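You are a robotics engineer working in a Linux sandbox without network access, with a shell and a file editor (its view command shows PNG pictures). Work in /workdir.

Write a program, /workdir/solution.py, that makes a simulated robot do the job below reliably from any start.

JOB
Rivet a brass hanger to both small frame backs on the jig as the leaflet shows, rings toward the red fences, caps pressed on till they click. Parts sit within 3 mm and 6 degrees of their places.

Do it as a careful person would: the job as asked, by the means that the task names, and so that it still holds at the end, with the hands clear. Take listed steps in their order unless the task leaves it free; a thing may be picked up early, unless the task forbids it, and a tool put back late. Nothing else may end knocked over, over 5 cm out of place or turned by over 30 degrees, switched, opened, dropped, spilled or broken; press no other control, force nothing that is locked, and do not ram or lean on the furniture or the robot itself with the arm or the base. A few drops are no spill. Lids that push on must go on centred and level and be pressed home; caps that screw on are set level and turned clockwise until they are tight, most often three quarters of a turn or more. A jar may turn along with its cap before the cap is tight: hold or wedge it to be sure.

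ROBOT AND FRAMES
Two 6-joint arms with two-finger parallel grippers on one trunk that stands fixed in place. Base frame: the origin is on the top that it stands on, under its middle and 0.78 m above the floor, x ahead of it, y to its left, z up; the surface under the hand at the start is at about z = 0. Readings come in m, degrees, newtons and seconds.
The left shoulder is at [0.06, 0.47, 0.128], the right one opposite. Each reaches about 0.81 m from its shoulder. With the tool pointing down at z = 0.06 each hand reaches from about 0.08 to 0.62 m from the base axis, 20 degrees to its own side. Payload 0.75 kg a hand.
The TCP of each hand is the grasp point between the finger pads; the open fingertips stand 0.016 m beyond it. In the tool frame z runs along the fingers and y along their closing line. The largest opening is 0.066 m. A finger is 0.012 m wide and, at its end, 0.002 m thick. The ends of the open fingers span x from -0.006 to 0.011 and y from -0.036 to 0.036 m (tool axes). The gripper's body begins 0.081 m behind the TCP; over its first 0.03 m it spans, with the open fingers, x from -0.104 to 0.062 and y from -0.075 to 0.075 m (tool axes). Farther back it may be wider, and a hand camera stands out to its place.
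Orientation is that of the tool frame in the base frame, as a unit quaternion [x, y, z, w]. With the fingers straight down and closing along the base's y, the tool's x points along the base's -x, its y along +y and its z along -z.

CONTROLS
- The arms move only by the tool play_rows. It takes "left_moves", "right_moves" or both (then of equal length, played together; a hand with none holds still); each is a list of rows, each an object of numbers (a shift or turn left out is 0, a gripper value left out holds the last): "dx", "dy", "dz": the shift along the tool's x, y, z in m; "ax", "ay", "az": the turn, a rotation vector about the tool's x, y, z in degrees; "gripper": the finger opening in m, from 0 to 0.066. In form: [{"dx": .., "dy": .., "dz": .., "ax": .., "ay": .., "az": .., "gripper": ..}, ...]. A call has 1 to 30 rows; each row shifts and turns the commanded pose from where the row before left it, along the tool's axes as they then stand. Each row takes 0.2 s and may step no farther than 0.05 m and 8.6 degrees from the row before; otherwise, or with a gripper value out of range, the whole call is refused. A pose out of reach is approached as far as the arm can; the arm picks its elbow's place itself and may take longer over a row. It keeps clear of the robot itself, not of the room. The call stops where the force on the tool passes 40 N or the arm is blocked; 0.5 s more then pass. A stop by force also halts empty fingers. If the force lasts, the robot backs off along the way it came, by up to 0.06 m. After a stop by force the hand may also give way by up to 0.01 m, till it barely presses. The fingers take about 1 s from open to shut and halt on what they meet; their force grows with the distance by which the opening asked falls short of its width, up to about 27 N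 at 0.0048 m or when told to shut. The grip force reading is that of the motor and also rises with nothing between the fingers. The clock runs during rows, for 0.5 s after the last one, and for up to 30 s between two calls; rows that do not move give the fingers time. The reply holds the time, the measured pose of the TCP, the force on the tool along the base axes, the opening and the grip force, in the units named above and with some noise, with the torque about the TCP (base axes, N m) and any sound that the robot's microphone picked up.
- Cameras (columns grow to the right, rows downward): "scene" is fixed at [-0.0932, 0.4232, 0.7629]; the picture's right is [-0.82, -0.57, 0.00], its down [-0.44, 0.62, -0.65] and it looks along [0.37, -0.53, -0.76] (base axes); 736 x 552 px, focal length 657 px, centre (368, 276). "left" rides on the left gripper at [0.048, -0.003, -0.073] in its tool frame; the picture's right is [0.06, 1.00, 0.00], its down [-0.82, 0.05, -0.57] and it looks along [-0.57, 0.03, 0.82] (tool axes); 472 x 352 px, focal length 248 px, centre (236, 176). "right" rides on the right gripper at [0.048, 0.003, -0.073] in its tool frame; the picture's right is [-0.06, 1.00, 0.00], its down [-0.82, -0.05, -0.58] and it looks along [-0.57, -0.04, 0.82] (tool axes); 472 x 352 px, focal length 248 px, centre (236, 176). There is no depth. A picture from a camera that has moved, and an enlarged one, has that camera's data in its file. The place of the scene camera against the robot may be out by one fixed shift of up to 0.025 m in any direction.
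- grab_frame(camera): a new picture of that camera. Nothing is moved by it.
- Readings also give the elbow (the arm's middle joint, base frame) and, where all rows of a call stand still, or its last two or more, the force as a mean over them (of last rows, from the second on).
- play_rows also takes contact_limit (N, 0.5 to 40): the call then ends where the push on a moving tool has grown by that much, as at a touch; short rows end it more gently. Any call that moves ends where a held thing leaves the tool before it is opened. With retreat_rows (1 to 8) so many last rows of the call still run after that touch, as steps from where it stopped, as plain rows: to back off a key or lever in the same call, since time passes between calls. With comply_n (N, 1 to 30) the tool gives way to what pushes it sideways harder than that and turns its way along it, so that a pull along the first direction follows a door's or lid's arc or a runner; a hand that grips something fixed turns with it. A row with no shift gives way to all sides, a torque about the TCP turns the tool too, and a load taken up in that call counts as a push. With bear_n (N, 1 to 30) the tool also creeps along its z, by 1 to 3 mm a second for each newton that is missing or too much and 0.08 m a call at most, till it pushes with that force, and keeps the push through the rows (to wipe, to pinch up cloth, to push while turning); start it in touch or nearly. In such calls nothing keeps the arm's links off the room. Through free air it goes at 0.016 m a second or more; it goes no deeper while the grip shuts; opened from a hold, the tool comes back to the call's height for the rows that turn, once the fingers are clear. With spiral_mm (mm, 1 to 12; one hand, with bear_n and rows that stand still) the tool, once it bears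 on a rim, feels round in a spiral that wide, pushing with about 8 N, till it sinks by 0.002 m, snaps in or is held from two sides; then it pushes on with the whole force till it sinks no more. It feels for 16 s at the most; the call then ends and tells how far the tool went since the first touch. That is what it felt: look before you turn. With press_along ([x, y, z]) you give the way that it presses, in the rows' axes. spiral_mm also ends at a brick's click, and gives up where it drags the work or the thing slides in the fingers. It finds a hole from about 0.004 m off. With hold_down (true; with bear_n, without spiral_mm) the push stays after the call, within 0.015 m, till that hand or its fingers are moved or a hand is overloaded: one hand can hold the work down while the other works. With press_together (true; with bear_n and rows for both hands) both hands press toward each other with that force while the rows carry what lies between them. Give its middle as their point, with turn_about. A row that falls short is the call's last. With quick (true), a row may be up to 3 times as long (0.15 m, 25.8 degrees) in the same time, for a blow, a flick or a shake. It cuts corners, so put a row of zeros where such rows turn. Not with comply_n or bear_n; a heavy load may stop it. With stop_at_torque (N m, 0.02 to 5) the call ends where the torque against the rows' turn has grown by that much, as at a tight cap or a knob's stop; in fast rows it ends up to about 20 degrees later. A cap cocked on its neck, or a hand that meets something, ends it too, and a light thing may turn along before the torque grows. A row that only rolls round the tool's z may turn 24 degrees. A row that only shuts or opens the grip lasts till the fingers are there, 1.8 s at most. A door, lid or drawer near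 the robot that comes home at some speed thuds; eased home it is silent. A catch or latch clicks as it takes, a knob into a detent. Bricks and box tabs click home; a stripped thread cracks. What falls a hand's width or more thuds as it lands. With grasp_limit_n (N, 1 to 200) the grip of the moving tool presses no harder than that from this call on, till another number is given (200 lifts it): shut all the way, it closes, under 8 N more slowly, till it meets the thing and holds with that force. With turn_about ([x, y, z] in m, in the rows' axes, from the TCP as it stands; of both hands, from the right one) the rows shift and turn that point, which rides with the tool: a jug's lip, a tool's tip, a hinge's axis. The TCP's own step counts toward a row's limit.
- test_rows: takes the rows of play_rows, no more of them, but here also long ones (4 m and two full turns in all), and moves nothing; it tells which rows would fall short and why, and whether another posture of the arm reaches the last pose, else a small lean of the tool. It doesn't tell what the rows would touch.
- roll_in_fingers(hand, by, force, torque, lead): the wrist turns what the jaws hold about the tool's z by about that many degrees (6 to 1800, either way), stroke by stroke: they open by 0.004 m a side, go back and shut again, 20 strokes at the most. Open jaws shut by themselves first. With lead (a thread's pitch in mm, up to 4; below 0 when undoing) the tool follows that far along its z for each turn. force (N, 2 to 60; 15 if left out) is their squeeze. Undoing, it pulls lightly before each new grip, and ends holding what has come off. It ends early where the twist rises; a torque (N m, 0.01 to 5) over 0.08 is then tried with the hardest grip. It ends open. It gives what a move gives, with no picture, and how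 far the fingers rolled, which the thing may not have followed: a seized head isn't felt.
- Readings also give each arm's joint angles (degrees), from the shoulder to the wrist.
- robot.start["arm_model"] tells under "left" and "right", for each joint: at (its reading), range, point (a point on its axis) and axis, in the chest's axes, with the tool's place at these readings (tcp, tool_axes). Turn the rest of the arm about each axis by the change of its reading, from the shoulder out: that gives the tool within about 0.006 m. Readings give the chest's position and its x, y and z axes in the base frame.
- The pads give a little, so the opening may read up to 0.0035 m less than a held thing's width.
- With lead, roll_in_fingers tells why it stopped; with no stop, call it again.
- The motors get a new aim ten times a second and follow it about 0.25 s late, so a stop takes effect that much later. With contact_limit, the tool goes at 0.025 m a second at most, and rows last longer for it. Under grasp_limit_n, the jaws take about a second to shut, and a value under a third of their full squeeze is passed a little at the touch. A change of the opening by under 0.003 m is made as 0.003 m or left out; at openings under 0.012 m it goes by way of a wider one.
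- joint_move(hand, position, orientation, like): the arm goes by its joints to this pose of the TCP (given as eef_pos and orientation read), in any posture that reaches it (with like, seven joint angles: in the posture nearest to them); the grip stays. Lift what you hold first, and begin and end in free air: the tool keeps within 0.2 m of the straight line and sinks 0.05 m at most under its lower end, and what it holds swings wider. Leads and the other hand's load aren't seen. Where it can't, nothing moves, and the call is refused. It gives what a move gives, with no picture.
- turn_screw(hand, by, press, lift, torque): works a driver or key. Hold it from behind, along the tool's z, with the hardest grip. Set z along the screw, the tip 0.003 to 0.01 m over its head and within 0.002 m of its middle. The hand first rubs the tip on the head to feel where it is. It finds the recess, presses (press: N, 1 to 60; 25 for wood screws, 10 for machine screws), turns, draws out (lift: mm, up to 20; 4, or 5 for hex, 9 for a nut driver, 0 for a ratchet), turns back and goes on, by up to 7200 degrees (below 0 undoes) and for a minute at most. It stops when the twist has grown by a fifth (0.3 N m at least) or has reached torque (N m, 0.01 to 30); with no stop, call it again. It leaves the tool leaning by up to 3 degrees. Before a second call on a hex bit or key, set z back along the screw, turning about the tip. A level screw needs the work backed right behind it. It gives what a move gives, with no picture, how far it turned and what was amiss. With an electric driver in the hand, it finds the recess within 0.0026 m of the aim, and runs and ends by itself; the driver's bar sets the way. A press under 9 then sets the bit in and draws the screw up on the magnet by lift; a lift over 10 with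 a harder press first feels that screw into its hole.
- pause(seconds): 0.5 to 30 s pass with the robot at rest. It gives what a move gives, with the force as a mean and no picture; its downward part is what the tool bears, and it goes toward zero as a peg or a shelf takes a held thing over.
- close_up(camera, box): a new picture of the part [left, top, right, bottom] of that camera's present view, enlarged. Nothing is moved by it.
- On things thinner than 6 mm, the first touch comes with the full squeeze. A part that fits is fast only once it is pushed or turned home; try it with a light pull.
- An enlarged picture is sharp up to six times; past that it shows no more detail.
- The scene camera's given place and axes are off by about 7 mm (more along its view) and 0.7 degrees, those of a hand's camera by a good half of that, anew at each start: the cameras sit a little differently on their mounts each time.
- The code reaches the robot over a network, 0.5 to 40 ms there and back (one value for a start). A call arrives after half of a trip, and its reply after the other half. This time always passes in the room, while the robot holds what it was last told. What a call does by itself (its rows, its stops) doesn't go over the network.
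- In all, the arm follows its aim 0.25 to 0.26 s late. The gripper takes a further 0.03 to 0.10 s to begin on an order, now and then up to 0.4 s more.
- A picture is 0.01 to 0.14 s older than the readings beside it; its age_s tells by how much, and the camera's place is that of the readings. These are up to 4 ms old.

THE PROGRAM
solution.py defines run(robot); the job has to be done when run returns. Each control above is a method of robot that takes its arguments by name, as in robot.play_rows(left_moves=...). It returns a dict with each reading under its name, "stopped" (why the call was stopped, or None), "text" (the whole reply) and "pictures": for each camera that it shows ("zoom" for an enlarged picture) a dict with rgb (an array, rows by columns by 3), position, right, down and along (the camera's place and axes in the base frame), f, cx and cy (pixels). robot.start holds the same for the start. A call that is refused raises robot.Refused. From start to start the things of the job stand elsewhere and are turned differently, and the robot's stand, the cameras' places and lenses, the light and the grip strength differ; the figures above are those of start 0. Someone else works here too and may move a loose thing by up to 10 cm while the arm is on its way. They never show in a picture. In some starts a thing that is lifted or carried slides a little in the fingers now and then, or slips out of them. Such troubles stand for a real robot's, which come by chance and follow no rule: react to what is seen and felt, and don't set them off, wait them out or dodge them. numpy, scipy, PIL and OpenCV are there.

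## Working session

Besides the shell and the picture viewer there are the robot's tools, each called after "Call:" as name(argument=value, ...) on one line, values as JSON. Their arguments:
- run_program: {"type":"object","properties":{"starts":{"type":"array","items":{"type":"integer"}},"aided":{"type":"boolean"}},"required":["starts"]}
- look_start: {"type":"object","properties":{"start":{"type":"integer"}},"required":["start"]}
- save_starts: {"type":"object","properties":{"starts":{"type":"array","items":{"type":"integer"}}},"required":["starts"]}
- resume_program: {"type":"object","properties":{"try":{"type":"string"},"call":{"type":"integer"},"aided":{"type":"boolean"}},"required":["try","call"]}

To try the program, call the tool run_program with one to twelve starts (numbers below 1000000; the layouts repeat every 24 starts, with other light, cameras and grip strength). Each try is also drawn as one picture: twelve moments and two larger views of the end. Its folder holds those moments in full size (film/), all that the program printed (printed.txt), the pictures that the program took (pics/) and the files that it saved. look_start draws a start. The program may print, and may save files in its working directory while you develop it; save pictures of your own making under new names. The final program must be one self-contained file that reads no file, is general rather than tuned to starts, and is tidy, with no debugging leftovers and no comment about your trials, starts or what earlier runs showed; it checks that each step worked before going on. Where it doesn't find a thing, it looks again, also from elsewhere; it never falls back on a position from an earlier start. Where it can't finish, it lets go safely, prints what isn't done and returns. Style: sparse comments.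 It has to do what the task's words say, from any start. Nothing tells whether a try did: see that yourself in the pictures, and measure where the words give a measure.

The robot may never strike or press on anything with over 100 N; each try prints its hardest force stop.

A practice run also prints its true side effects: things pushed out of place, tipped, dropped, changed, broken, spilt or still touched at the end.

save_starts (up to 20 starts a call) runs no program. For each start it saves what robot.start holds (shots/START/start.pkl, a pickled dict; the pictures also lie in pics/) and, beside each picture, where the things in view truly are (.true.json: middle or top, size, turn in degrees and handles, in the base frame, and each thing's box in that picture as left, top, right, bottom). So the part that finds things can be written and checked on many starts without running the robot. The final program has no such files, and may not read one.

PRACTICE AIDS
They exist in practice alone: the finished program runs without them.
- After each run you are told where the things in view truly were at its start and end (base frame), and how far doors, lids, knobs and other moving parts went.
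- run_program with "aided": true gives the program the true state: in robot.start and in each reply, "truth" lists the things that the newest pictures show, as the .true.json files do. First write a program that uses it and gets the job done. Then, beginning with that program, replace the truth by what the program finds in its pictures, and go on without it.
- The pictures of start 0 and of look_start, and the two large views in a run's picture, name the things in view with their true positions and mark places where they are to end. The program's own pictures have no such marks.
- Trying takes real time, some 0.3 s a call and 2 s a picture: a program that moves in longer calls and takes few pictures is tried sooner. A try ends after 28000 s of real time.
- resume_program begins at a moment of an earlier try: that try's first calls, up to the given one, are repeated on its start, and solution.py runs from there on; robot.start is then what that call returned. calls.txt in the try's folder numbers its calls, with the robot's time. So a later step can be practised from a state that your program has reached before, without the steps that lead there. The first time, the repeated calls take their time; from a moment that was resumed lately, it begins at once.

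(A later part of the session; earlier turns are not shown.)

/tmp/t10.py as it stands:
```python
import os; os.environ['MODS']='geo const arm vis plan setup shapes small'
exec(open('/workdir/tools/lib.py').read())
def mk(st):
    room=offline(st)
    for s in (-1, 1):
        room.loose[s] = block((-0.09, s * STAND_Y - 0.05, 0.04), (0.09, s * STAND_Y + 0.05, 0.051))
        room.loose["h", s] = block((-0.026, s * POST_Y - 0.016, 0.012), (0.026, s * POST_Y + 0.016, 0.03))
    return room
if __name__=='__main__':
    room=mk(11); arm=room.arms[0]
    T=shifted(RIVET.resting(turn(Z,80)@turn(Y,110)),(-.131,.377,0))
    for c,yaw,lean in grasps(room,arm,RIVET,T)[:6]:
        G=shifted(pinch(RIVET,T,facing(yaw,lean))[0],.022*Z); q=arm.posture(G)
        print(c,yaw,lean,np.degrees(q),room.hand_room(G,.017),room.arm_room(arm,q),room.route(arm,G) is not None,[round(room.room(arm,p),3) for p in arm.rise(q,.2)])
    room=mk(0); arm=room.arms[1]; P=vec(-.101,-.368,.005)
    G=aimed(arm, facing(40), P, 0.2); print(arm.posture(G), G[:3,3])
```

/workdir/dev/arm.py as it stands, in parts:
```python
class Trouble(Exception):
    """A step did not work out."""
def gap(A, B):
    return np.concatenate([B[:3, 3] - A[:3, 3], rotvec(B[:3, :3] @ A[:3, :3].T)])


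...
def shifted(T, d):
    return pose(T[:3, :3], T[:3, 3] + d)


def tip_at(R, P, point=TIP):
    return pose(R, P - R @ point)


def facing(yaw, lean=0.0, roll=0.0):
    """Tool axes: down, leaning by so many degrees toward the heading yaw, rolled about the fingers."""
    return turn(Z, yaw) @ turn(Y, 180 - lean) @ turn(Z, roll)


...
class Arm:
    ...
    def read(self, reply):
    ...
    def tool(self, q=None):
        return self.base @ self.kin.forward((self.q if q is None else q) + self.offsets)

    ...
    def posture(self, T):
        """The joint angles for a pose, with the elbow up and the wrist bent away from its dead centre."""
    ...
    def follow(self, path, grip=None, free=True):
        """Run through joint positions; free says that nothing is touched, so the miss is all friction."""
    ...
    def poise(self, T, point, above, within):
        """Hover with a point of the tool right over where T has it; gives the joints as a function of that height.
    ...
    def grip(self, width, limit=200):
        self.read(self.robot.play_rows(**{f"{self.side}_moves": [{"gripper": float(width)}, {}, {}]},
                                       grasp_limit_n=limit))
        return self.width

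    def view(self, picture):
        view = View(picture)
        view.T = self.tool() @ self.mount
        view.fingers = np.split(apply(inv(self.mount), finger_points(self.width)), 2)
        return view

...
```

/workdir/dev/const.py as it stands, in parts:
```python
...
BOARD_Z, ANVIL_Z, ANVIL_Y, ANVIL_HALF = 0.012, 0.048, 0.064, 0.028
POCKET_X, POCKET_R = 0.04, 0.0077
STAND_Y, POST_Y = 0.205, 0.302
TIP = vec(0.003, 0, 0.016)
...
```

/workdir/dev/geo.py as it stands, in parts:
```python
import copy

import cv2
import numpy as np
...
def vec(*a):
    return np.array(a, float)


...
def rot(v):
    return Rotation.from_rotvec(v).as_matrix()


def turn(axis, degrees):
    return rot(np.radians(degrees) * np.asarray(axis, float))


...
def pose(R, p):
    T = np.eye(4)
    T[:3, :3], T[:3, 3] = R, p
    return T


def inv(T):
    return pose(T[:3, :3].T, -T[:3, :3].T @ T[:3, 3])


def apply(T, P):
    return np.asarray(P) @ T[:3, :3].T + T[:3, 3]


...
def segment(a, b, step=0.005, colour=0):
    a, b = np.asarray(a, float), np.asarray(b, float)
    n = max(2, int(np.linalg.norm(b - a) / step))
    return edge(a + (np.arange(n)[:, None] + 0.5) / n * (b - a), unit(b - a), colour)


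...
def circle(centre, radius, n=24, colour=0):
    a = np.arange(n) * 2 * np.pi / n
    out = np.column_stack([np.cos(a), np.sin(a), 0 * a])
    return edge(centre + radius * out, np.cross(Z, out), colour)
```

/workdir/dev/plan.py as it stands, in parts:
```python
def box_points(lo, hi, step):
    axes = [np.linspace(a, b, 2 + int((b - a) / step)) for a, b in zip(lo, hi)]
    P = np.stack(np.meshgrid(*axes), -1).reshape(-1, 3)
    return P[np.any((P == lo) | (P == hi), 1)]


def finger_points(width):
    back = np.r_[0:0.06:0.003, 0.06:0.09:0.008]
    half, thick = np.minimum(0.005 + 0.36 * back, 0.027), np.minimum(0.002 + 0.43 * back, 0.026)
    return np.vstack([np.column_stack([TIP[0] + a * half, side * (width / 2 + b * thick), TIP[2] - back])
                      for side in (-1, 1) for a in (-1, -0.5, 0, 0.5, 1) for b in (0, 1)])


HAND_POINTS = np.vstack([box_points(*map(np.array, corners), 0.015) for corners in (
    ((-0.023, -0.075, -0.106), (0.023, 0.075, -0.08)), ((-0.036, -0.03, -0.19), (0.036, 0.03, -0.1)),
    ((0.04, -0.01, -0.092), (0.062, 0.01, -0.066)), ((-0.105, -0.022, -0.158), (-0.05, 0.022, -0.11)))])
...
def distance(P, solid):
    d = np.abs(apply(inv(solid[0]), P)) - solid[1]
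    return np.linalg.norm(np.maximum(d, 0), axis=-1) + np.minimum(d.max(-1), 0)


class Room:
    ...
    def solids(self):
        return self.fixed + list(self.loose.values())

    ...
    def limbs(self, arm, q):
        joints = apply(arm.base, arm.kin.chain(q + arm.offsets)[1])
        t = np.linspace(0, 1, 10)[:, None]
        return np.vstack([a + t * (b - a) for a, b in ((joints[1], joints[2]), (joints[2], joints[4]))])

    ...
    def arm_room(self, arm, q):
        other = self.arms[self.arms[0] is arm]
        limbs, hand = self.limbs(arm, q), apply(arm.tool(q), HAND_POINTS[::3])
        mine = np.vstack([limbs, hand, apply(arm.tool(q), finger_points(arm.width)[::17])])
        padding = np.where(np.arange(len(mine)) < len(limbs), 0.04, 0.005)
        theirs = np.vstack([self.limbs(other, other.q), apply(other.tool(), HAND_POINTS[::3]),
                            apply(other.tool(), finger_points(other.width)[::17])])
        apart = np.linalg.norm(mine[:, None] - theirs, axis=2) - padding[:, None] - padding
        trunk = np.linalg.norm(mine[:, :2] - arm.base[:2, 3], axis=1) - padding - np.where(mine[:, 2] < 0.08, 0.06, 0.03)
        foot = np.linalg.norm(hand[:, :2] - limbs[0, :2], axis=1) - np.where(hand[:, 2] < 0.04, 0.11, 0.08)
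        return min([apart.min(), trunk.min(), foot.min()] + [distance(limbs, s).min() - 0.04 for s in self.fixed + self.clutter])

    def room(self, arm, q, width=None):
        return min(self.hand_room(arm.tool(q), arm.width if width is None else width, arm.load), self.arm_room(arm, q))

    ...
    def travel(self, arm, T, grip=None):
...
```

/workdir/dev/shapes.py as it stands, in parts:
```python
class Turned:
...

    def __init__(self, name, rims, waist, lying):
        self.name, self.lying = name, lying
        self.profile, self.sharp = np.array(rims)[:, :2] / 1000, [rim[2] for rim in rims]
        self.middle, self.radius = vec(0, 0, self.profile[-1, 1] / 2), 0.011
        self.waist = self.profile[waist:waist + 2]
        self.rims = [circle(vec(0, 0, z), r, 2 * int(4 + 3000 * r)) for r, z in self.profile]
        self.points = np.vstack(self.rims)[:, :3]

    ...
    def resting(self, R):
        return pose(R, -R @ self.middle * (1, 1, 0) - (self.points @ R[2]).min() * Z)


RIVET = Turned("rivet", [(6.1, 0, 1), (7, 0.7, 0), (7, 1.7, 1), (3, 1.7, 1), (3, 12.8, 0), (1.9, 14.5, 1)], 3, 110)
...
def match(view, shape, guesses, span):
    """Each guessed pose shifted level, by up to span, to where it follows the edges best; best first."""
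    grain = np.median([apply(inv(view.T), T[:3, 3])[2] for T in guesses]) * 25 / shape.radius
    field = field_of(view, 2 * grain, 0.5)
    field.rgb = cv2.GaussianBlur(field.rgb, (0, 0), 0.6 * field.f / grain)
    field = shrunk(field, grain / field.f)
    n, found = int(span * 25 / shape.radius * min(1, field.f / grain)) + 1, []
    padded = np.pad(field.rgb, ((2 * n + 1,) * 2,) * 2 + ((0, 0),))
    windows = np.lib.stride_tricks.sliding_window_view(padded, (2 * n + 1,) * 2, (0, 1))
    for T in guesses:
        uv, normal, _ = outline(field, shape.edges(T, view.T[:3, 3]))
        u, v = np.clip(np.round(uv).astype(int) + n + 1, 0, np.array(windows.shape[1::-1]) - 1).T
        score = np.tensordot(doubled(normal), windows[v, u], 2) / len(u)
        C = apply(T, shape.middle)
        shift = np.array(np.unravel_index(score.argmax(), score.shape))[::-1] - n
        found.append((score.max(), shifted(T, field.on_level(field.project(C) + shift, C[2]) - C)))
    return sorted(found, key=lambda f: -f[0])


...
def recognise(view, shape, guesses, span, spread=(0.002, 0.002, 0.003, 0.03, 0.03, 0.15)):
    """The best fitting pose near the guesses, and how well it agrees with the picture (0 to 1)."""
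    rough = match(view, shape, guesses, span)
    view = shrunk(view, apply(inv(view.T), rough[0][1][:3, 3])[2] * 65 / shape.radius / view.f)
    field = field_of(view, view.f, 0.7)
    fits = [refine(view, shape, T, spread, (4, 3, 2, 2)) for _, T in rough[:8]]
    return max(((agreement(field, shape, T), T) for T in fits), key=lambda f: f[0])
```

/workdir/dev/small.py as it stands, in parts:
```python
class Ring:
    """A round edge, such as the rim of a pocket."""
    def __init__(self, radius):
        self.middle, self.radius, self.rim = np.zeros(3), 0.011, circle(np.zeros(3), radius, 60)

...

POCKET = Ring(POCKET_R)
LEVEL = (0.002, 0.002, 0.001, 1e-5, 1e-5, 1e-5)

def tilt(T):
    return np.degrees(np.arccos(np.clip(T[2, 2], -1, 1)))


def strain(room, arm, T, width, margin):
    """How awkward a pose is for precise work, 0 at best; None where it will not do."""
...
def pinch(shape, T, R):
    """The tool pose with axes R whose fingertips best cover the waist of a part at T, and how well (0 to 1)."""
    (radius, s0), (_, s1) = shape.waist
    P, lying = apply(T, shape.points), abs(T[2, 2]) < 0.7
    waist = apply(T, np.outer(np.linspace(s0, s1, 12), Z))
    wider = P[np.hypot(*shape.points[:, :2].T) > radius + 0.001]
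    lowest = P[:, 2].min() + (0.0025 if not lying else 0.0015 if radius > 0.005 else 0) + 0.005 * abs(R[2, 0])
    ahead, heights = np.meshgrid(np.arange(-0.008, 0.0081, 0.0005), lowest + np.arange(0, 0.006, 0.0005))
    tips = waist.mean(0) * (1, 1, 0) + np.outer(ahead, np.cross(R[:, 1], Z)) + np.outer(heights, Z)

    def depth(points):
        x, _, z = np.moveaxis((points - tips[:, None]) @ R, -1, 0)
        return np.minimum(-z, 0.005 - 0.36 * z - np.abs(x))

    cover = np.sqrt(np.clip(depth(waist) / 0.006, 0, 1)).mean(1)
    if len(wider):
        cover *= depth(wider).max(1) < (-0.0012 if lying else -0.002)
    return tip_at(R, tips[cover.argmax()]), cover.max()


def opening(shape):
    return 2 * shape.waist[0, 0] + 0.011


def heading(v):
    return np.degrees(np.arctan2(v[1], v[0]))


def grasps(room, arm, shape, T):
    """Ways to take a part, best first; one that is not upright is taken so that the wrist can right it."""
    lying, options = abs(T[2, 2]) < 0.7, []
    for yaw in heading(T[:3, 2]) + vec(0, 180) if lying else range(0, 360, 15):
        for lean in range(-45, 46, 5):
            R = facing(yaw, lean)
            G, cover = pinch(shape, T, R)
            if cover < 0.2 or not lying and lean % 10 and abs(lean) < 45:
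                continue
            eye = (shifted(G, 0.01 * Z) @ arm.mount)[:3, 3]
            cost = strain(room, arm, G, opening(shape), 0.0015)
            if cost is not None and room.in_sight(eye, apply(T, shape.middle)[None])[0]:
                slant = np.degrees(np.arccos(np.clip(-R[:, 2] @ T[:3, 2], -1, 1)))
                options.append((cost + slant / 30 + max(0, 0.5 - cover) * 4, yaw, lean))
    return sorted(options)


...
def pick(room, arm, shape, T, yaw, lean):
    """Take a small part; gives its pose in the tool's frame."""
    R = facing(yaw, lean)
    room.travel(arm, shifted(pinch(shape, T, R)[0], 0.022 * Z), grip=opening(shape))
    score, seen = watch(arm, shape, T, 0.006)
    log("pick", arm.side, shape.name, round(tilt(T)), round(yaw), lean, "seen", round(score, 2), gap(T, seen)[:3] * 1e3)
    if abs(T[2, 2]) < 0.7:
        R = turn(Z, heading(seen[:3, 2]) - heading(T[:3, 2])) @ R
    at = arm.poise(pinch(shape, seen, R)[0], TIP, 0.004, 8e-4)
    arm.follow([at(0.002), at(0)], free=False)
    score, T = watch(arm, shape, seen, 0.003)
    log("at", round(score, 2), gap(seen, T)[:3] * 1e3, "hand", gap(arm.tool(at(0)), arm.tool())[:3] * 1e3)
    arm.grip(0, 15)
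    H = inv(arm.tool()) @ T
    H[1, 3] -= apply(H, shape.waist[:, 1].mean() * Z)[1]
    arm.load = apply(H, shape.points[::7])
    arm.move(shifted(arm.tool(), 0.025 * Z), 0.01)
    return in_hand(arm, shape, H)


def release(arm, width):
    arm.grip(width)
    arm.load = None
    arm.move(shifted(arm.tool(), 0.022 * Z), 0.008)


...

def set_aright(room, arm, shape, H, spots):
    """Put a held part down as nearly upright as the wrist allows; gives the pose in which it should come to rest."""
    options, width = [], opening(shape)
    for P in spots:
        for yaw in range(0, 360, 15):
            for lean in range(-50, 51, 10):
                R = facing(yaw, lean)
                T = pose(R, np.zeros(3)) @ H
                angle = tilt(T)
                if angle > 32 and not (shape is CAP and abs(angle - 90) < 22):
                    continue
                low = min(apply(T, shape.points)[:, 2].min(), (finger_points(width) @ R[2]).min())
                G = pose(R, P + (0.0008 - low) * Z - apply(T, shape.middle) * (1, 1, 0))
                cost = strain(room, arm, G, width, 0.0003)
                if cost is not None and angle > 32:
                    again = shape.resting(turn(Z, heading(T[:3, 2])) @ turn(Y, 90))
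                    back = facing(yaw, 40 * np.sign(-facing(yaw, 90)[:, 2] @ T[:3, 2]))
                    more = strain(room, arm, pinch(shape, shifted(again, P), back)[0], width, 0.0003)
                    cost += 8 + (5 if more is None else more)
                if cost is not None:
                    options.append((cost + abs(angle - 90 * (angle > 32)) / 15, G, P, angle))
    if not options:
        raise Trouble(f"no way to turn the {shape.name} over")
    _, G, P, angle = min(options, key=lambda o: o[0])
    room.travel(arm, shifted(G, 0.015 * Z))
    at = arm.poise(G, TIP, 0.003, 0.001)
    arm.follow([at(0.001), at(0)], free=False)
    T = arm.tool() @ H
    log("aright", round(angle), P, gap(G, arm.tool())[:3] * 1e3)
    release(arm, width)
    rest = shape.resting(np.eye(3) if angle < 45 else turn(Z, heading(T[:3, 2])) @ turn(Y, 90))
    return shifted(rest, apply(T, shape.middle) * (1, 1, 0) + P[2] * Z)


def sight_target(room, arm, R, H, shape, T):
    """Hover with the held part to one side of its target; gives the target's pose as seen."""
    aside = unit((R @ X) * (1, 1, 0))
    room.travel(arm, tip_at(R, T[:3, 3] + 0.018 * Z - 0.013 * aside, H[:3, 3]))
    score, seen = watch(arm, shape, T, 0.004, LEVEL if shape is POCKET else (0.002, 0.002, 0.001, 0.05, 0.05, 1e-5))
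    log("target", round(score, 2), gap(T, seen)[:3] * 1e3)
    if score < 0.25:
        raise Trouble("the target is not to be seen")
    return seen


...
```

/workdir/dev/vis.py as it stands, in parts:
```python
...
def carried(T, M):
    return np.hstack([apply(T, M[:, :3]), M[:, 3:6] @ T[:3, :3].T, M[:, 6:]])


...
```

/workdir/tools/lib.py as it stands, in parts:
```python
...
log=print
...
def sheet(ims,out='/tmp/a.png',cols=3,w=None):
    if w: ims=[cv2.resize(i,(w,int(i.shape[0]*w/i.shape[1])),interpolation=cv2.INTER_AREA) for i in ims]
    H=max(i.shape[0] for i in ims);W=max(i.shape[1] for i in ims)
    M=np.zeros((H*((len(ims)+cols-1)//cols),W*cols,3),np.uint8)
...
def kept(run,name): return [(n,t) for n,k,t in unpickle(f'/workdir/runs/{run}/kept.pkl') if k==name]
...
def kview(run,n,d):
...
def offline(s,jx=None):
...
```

View /tmp/a.png

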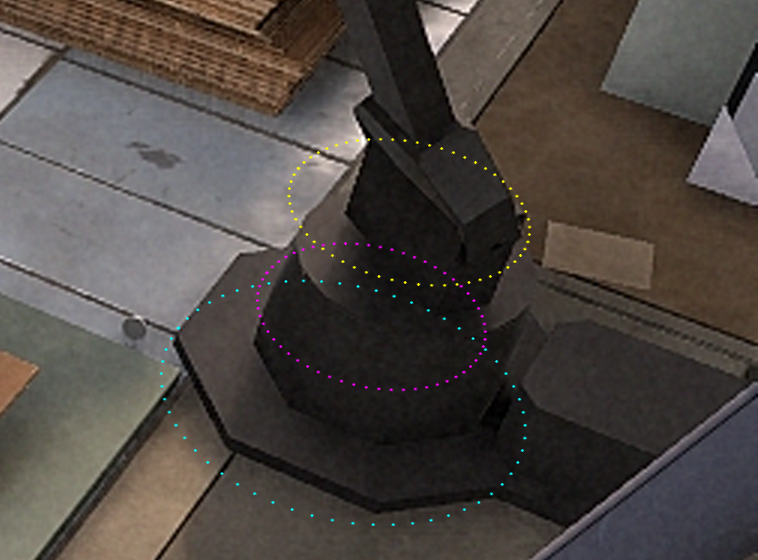

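```bash
cd /workdir; python3 - <<'E'
s=open('dev/plan.py').read()
old=s[s.index("        foot = np.linalg.norm("):s.index("    def room(self")]
new='''        foot = np.linalg.norm(hand[:, :2] - limbs[0, :2], axis=1) - np.interp(hand[:, 2], (0.02, 0.03, 0.09, 0.16, 0.2),
                                                                              (0.105, 0.072, 0.07, 0.05, 0))
        own = np.linalg.norm(hand[:, None] - limbs[:10], axis=2) - 0.035
        return min([gaps.min() for gaps in (apart, trunk, foot, own)]
                   + [distance(limbs, s).min() - 0.04 for s in self.fixed + self.clutter])

'''
s=s.replace(old,new)
open('dev/plan.py','w').write(s)
s=open('dev/small.py').read()
s=s.replace("(-0.0012 if lying else -0.002)","-0.0022")
s=s.replace('''    for yaw in heading(T[:3, 2]) + vec(0, 180) if lying else range(0, 360, 15):
''','''    for yaw in heading(T[:3, 2]) + vec(0, 180, -15, 15, 165, 195) if lying else range(0, 360, 15):
''')
s=s.replace("options.append((cost + slant / 30 + max(0, 0.5 - cover) * 4, yaw, lean))","options.append((cost + slant / 30 + max(0, 0.5 - cover) * 4 + 8 * abs(R[:, 1] @ T[:3, 2]), yaw, lean))")
s=s.replace("if cover < 0.2 or","if cover < 0.15 or")
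s=s.replace("    arm.follow([at(0.002), at(0)], free=False)\n    score, T = watch","    arm.follow([at(0.002), at(-0.0012 if shape is RIVET and abs(T[2, 2]) < 0.7 else 0)], free=False)\n    score, T = watch")
s=s.replace('''    arm.grip(0, 15)
    H = inv(arm.tool()) @ T
    H[1, 3] -= apply(H, shape.waist[:, 1].mean() * Z)[1]
''','''    if abs(arm.grip(0, 15) + 0.001 - 2 * shape.waist[0, 0]) > 0.002:
        release(arm, opening(shape))
        raise Trouble(f"the fingers missed the {shape.name}'s waist")
    H, waist = inv(arm.tool()) @ T, shape.waist[:, 1].mean() * Z
    H = tip_at(rot(np.cross(Y, H[:3, 2]) * H[1, 2]) @ H[:3, :3], apply(H, waist) * (1, 0, 1), waist)
''')
a=s.index("def set_aright"); b=s.index("def sight_target")
s=s[:a]+'''def set_aright(room, arm, shape, H, spots):
    """Put a held part down as nearly upright as the wrist allows, or else lying so that the next grip can right it."""
    options, width = [], opening(shape)
    for P, yaw, lean in itertools.product(spots, range(0, 360, 15), range(-60, 61, 10)):
        R = facing(yaw, lean)
        T = pose(R, np.zeros(3)) @ H
        stands = tilt(T) < shape.topples
        if not stands and abs(tilt(T) - shape.lying) > 20:
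            continue
        low = min(apply(T, shape.points)[:, 2].min(), (finger_points(width) @ R[2]).min())
        G = pose(R, P + (0.0008 - low) * Z - apply(T, shape.middle) * (1, 1, 0))
        rest = shifted(shape.resting(np.eye(3) if stands else turn(Z, heading(T[:3, 2])) @ turn(Y, shape.lying)), P)
        cost = strain(room, arm, G, width, 0.0003)
        if cost is not None and not stands:
            again = pinch(shape, rest, facing(yaw, 40 * np.sign(-facing(yaw, 90)[:, 2] @ T[:3, 2])))[0]
            more = strain(room, arm, again, width, 0.0003)
            cost += 8 + (5 if more is None else more)
        if cost is not None:
            options.append((cost + abs(tilt(T) - tilt(rest)) / 15, G, rest))
    if not options:
        raise Trouble(f"no way to turn the {shape.name} over")
    _, G, rest = min(options, key=lambda o: o[0])
    room.travel(arm, shifted(G, 0.015 * Z))
    at = arm.poise(G, TIP, 0.003, 0.001)
    arm.follow([at(0.001), at(0)], free=False)
    log("aright", round(tilt(arm.tool() @ H)), rest[:3, 3], gap(G, arm.tool())[:3] * 1e3)
    release(arm, width)
    return rest


'''+s[b:]
s=s.replace("POCKET = Ring(POCKET_R)","POCKET = Ring(0.0078)").replace("LEVEL = (0.002, 0.002, 0.001,","LEVEL = (0.002, 0.002, 0.0002,")
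open('dev/small.py','w').write(s)
s=open('dev/shapes.py').read()
s=s.replace("rims, waist, lying):\n        self.name, self.lying = name, lying","rims, waist, lying, topples):\n        self.name, self.lying, self.topples = name, lying, topples")
s=s.replace("3, 110)","3, 110, 40)").replace("1, 90)","1, 90, 35)")
open('dev/shapes.py','w').write(s)
s=open('dev/geo.py').read()
s=s.replace("import copy\n","import copy\nimport itertools\n")
open('dev/geo.py','w').write(s)
E
cat > /tmp/t11.py <<'E'
exec(open('/tmp/t10.py').read().split("if __name__")[0])
room=mk(0)
for P in ((-.101,-.368,0),(-.131,.377,0),(.037,.366,0),(-.002,.36,0),(-.167,.12,0)):
    arm=room.arms[int(P[1]<0)]; out=[]
    for yaw in range(0,360,30):
        T=shifted(RIVET.resting(turn(Z,yaw)@turn(Y,110)),P)
        g=grasps(room,arm,RIVET,T)
        out.append(f"{g[0][0]:.1f}/{g[0][2]}" if g else '-')
    print(P,*out)
E
python3 /tmp/t11.py; python3 - <<'E'
import os; os.environ['MODS']='geo const arm vis plan shapes'
exec(open('/workdir/tools/lib.py').read())
ims=[]
for s in (3,11,17):
  run=f'014_start{s}'
  for n,(d,(o,P)) in kept(run,'close'):
    if 'hanger' in o['name'] and len(ims)<6:
        d['fingers']=[]; v=kview(run,n,d); ims.append(v.rgb.astype(np.uint8)); print(s,n,P,v.T[:3,3],v.f)
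sheet(ims,cols=3,w=620)
E
```

```text
(-0.101, -0.368, 0) 3.4/-35 5.0/-15 5.2/-20 3.9/-25 7.2/-20 - - - - 6.0/-30 3.3/-45 3.3/-45
(-0.131, 0.377, 0) 4.6/-15 4.6/-15 4.7/-15 4.5/15 4.5/15 3.7/30 3.3/-45 3.3/-45 3.8/-25 3.4/-35 4.2/-25 4.6/-15
(0.037, 0.366, 0) 4.7/-15 4.9/-15 4.9/-15 4.8/-15 5.0/-15 7.3/-15 4.9/-15 6.1/-20 6.5/-15 4.2/-20 6.4/-15 6.1/-20
(-0.002, 0.36, 0) 5.5/-20 4.9/-15 4.9/-15 4.8/-15 5.1/-15 5.2/-15 5.7/-20 - - 6.2/-15 - -
(-0.167, 0.12, 0) 4.1/-25 5.6/-20 5.3/20 4.2/20 3.6/-45 4.7/-10 4.6/10 4.7/10 4.0/-20 3.6/-30 5.2/-20 5.6/-20Traceback (most recent call last):
  File "<stdin>", line 9, in <module>
  File "<string>", line 18, in sheet
ValueError: max() iterable argument is empty
```

View /tmp/a.png

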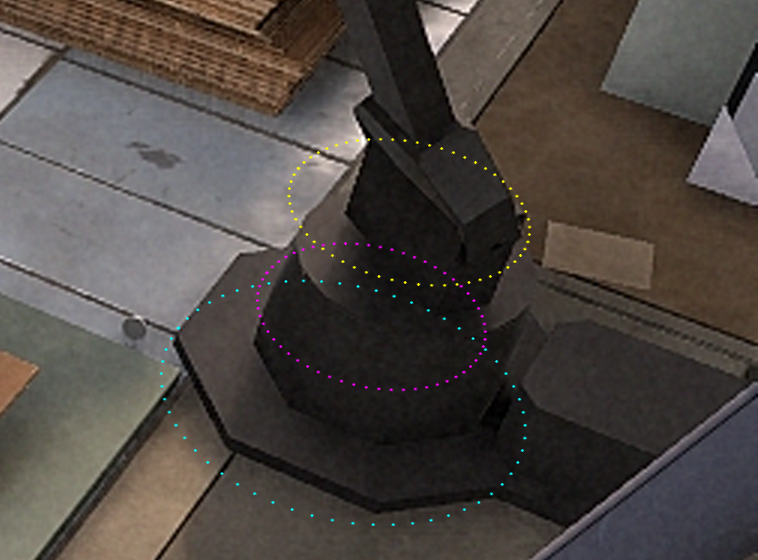

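```bash
cd /workdir; python3 - <<'E'
s=open('dev/shapes.py').read()
s=s.replace("self.middle, self.radius = vec(0, 0, self.profile[-1, 1] / 2), 0.011","self.middle, self.radius, self.grain = vec(0, 0, self.profile[-1, 1] / 2), 0.011, 1.7e-4")
s=s.replace("for T in guesses]) * 25 / shape.radius","for T in guesses]) / coarse")
s=s.replace('''best; best first."""
''','''best; best first."""
    coarse = 2.6 * shape.grain
''')
s=s.replace("int(span * 25 / shape.radius * min(1, field.f / grain))","int(span / coarse * min(1, field.f / grain))")
s=s.replace("[2] * 65 / shape.radius / view.f)","[2] / shape.grain / view.f)")
open('dev/shapes.py','w').write(s)
s=open('dev/small.py').read()
s=s.replace("self.middle, self.radius, self.rim = np.zeros(3), 0.011, circle(np.zeros(3), radius, 60)","self.middle, self.radius, self.grain, self.rim = np.zeros(3), 0.011, 1.7e-4, circle(np.zeros(3), radius, 60)")
open('dev/small.py','w').write(s)
E
cat > dev/backs.py <<'E'


class Back:
    """A frame back: the origin is the middle of its underside, x points to the end with the hole."""

    name, middle, radius, grain = "frame back", vec(0, 0, 0.003), 0.1, 5e-4
    points = box_points(vec(-0.09, -0.05, 0), vec(0.09, 0.05, 0.003), 0.012)

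    def edges(self, T, eye):
        eye, corners = apply(inv(T), eye), [vec(-0.09, -0.05, 0), vec(0.09, -0.05, 0), vec(0.09, 0.05, 0), vec(-0.09, 0.05, 0)]
        rows = [circle(vec(POCKET_X, 0, 0.003), 0.0035, 16)]
        for a, b in zip(corners, corners[1:] + corners):
            top = 0.003 * Z * (np.cross(b - a, eye - a)[2] > 0)
            rows.append(segment(a + top, b + top, 0.004))
        return carried(T, np.vstack(rows))


BACK = Back()


def pinch_axes(yaw, roll, slope):
    """Tool axes that lie in a back which slopes down toward +x, with the closing line across its faces."""
    return turn(Y, slope) @ facing(yaw, 90, roll)
E
cat > /tmp/t12.py <<'E'
import os; os.environ['MODS']='geo const arm vis plan setup shapes small backs'
exec(open('/workdir/tools/lib.py').read())
for st in (0,7):
  room=offline(st)
  for arm in room.arms:
    s=arm.sign; out=[]
    for slope in (5,8):
      for gy in (-.035,-.02,0,.02,.035):
        for yaw in range(-50,51,10):
          for roll in (-90,90):
            R=pinch_axes(yaw,roll,slope); r=[];qs=[]
            for y in (STAND_Y,ANVIL_Y):
              for back in (0,.03):
                G=tip_at(R,vec(-.075,s*y+gy,.076)-back*R[:,2]); q=arm.posture(G)
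                if q is None: r.append(-1); continue
                body=apply(G,HAND_POINTS)
                r.append(min(room.arm_room(arm,q),body[:,2].min(),min(distance(body,b).min() for b in room.solids()+room.clutter))); qs.append(q)
            if min(r)>0.004: out.append((min(r),slope,gy,yaw,roll,np.degrees(qs[0]).round(),np.degrees(qs[2]).round()))
    print(st,arm.side,len(out))
    for o in sorted(out,key=lambda o:-o[0])[:7]: print('  ',round(o[0],4),*o[1:])
E
python3 /tmp/t12.py
```

```text
0 left 8
   0.0115 8 0.02 -30 -90 [ 100.   17.  153. -109.   80.  -96.] [  96.   28.  123. -109.   72. -113.]
   0.0115 8 0.035 -30 -90 [ 101.   16.  156. -109.   81.  -93.] [  96.   27.  127. -109.   73. -111.]
   0.0097 8 0.035 -20 -90 [ 103.   18.  149.  -95.   81. -101.] [  98.   30.  119.  -96.   77. -119.]
   0.0093 8 0 -30 -90 [  99.   18.  149. -109.   79.  -98.] [  95.   30.  119. -108.   71. -116.]
   0.0084 5 0.035 -20 -90 [103.  21. 148. -96.  84. -99.] [  98.   31.  118.  -98.   80. -118.]
   0.0074 5 0 -30 -90 [  99.   21.  149. -110.   82.  -97.] [  96.   32.  119. -110.   74. -116.]
   0.0074 5 0.02 -30 -90 [ 100.   20.  153. -109.   83.  -95.] [  96.   30.  123. -110.   75. -113.]
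0 right 27
   0.0151 8 0 0 90 [ 108.   17.  150.  -71.   86. -103.] [ 101.   28.  121.  -77.   88. -120.]
   0.0144 8 -0.035 -10 90 [ 107.   17.  150.  -62.   88. -103.] [ 100.   29.  120.  -69.   93. -120.]
   0.0144 8 -0.035 10 -90 [114.  14. 162. -75.  83.  88.] [102.  22. 135. -85.  84.  69.]
   0.0143 8 0.02 10 90 [108.  16. 154. -81.  84. -99.] [ 100.   27.  125.  -86.   83. -117.]
   0.0143 8 0.035 10 90 [ 107.   17.  151.  -82.   84. -101.] [ 100.   28.  121.  -86.   83. -119.]
   0.0133 8 0 20 -90 [111.  14. 163. -89.  83.  90.] [101.  22. 136. -96.  80.  71.]
   0.0119 8 0.02 30 -90 [ 107.   15.  167. -103.   84.   96.] [  98.   21.  139. -109.   76.   76.]
7 left 21
   0.013 8 0.02 -20 -90 [  90.   18.  147. -108.   78. -101.] [  90.   31.  116. -103.   73. -120.]
   0.013 8 0.035 -20 -90 [  90.   17.  150. -108.   78.  -99.] [  90.   29.  120. -104.   73. -118.]
   0.0119 8 0.035 -30 90 [  86.   16.  155. -123.   78.   87.] [  88.   27.  126. -117.   69.   70.]
   0.0115 8 -0.02 -30 -90 [  86.   19.  145. -122.   75.  -99.] [  87.   32.  114. -115.   67. -117.]
   0.0115 8 0 -30 -90 [  86.   18.  149. -123.   76.  -97.] [  87.   30.  119. -116.   68. -114.]
   0.0115 8 0.02 -30 -90 [  85.   17.  153. -124.   78.  -94.] [  87.   28.  124. -117.   69. -111.]
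   0.0115 8 0.035 -30 -90 [  85.   16.  156. -125.   79.  -92.] [  87.   26.  127. -118.   69. -109.]
7 right 53
   0.0151 8 -0.035 0 -90 [ 94.  15. 158. -84.  83.  82.] [ 92.  25. 128. -84.  84.  63.]
   0.0151 8 -0.02 0 -90 [ 94.  15. 155. -84.  83.  80.] [ 92.  27. 125. -84.  84.  61.]
   0.0151 8 0 0 -90 [ 94.  17. 151. -85.  83.  77.] [ 92.  28. 121. -84.  84.  59.]
   0.0151 8 0 0 90 [  94.   16.  152.  -85.   83. -102.] [  92.   28.  122.  -84.   84. -120.]
   0.0151 8 0.02 0 90 [  94.   17.  148.  -85.   83. -105.] [  92.   30.  117.  -84.   84. -123.]
   0.0144 8 -0.035 -10 90 [  93.   16.  151.  -76.   85. -103.] [  92.   28.  121.  -76.   89. -121.]
   0.0144 8 -0.035 10 -90 [ 95.  14. 165. -95.  82.  90.] [ 92.  22. 137. -94.  80.  70.]
```

```bash
cd /workdir; ls; ls dev tools; wc -l dev/*.py; cat tools/mk.sh; cat dev/geo.py dev/const.py dev/dbg.py
```

```text
__pycache__
dev
pics
runs
shots
solution.py
start0
tools
dev:
arm.py
arm0.py
backs.py
base0.py
const.py
dbg.py
geo.py
plan.py
search.py
setup.py
shapes.py
small.py
vis.py
x1.py
x2.py
x3.py
x4.py

tools:
ba.py
c.py
calfit.py
kin.py
lg.sh
lib.py
mk.sh
mont.py
truth.py
watch.py
  262 dev/arm.py
   44 dev/arm0.py
   23 dev/backs.py
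   46 dev/base0.py
    8 dev/const.py
   42 dev/dbg.py
  115 dev/geo.py
  123 dev/plan.py
   40 dev/search.py
   51 dev/setup.py
  117 dev/shapes.py
  189 dev/small.py
  121 dev/vis.py
   37 dev/x1.py
   24 dev/x2.py
   31 dev/x3.py
   31 dev/x4.py
 1304 total
#!/bin/bash
cd /workdir/dev; cat geo.py const.py dbg.py arm.py vis.py plan.py setup.py "$@" > ../solution.py; python3 -m py_compile ../solution.py
import copy
import itertools

import cv2
import numpy as np
from scipy.optimize import least_squares
from scipy.spatial.transform import Rotation

X, Y, Z = np.eye(3)


def vec(*a):
    return np.array(a, float)


def unit(v):
    return v / np.linalg.norm(v, axis=-1, keepdims=True)


def rot(v):
    return Rotation.from_rotvec(v).as_matrix()


def turn(axis, degrees):
    return rot(np.radians(degrees) * np.asarray(axis, float))


def rotvec(R):
    return Rotation.from_matrix(R).as_rotvec()


def pose(R, p):
    T = np.eye(4)
    T[:3, :3], T[:3, 3] = R, p
    return T


def inv(T):
    return pose(T[:3, :3].T, -T[:3, :3].T @ T[:3, 3])


def apply(T, P):
    return np.asarray(P) @ T[:3, :3].T + T[:3, 3]


def nudge(x):
    return pose(rot(x[3:6]), x[:3])


class View:
    """A picture with its camera pose T (camera to base frame)."""

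    def __init__(self, picture):
        axes = np.column_stack([picture[k] for k in ("right", "down", "along")])
        u, _, vt = np.linalg.svd(axes)
        self.T = pose(u @ vt, picture["position"])
        self.f = picture["f"]
        self.c = vec(picture["cx"] - 0.5, picture["cy"] - 0.5)
        self.rgb = np.asarray(picture["rgb"], np.float32)
        self.size, self.fingers = vec(*self.rgb.shape[1::-1]), []

    def pixel(self, C):
        return self.c + self.f * C[..., :2] / np.maximum(C[..., 2:], 1e-3)

    def project(self, P):
        return self.pixel(apply(inv(self.T), P))

    def ray(self, uv):
        d = (np.asarray(uv, float) - self.c) / self.f
        return np.concatenate([d, np.ones_like(d[..., :1])], -1) @ self.T[:3, :3].T

    def on_level(self, uv, z):
        d = self.ray(uv)
        return self.T[:3, 3] + d * (z - self.T[2, 3]) / d[..., 2:]

    def clear(self, margin):
        """1 where the picture is at least margin pixels away from the fingers."""
        mask = np.ones(self.rgb.shape[:2], np.uint8)
        for finger in self.fingers:
            hull = cv2.convexHull(np.clip(self.pixel(finger), -2e4, 2e4).round().astype(np.int32))
            cv2.fillConvexPoly(mask, hull, 0)
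        return cv2.erode(mask, np.ones((2 * int(margin) + 3,) * 2, np.uint8)).astype(np.float32)

    def inside(self, uv, margin=2):
        return np.all((uv > margin) & (uv < self.size - 1 - margin), -1)


def sample(image, uv):
    flat = np.asarray(uv, np.float32).reshape(-1, 2)
    pad = -len(flat) % 1024
    grid = np.vstack([flat, np.zeros((pad, 2), np.float32)]).reshape(-1, 1024, 2)
    out = cv2.remap(image, grid, None, cv2.INTER_LINEAR, borderMode=cv2.BORDER_REPLICATE)
    return out.reshape((-1,) + image.shape[2:])[:len(flat)].reshape(uv.shape[:-1] + image.shape[2:])


def edge(points, tangents, colour):
    """Rows of point, tangent and the way the colour changes toward the tangent's left (zero: any way)."""
    return np.hstack([points, np.broadcast_to(tangents, points.shape), np.broadcast_to(colour, points.shape)])


def segment(a, b, step=0.005, colour=0):
    a, b = np.asarray(a, float), np.asarray(b, float)
    n = max(2, int(np.linalg.norm(b - a) / step))
    return edge(a + (np.arange(n)[:, None] + 0.5) / n * (b - a), unit(b - a), colour)


def rectangle(x0, x1, y0, y1, z, step=0.005, colour=0):
    c = [(x0, y0, z), (x1, y0, z), (x1, y1, z), (x0, y1, z)]
    return np.vstack([segment(c[i], c[(i + 1) % 4], step, colour) for i in range(4)])


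def circle(centre, radius, n=24, colour=0):
    a = np.arange(n) * 2 * np.pi / n
    out = np.column_stack([np.cos(a), np.sin(a), 0 * a])
    return edge(centre + radius * out, np.cross(Z, out), colour)

# Lengths in metres. The working frame has its origin on the table under the jig's middle, x toward the fences.
BOARD_Z, ANVIL_Z, ANVIL_Y, ANVIL_HALF = 0.012, 0.048, 0.064, 0.028
POCKET_X, POCKET_R = 0.04, 0.0077
STAND_Y, POST_Y = 0.205, 0.302
TIP = vec(0.003, 0, 0.016)
STEEL, RED = unit(vec(-0.6, 0.3, 1)), unit(vec(1, -0.7, -0.3))
OPEN = 0.066


import pickle, time, traceback
np.set_printoptions(precision=2, suppress=True, linewidth=200)
LOGFILE, RECORD = [], []
def log(*a):
    if not LOGFILE: LOGFILE.append(open('log.txt', 'w'))
    print(f"[{len(RECORD)}]", *a, file=LOGFILE[0], flush=True)


class Recorder:
    def __init__(self, robot):
        self.robot, self.start, self.Refused, self.truth = robot, robot.start, robot.Refused, robot.start.get("truth")
        self.file = open("record.pkl", "wb")
        pickle.dump(robot.start, self.file)

    def __getattr__(self, name):
        def call(**k):
            reply = getattr(self.robot, name)(**k)
            RECORD.append(name)
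            light = dict(reply, pictures={n: dict(p, rgb=None) for n, p in (reply.get("pictures") or {}).items()})
            pickle.dump((name, k, light), self.file); self.file.flush()
            self.truth = reply.get("truth") or self.truth
            return reply
        return call


def keep(name, thing):
    with open("kept.pkl", "ab") as f:
        pickle.dump((len(RECORD), name, thing), f)


def keep_view(name, view, extra=None):
    keep(name, (dict(vars(view), rgb=cv2.imencode('.png', view.rgb.astype(np.uint8))[1]), extra))


KNOWN = {}
def true_things(robot, *names):
    jig = np.array([o for o in robot.start["truth"] if o["name"] == "riveting jig"][0]["centre"]) * (1, 1, 0)
    for o in robot.start["truth"] * (not KNOWN) + robot.truth:
        KNOWN[o["name"], tuple(np.round(o["centre"], 2))] = o
    return [(o, np.array(o["centre"]) - jig) for o in KNOWN.values() if o["name"] in names]
```

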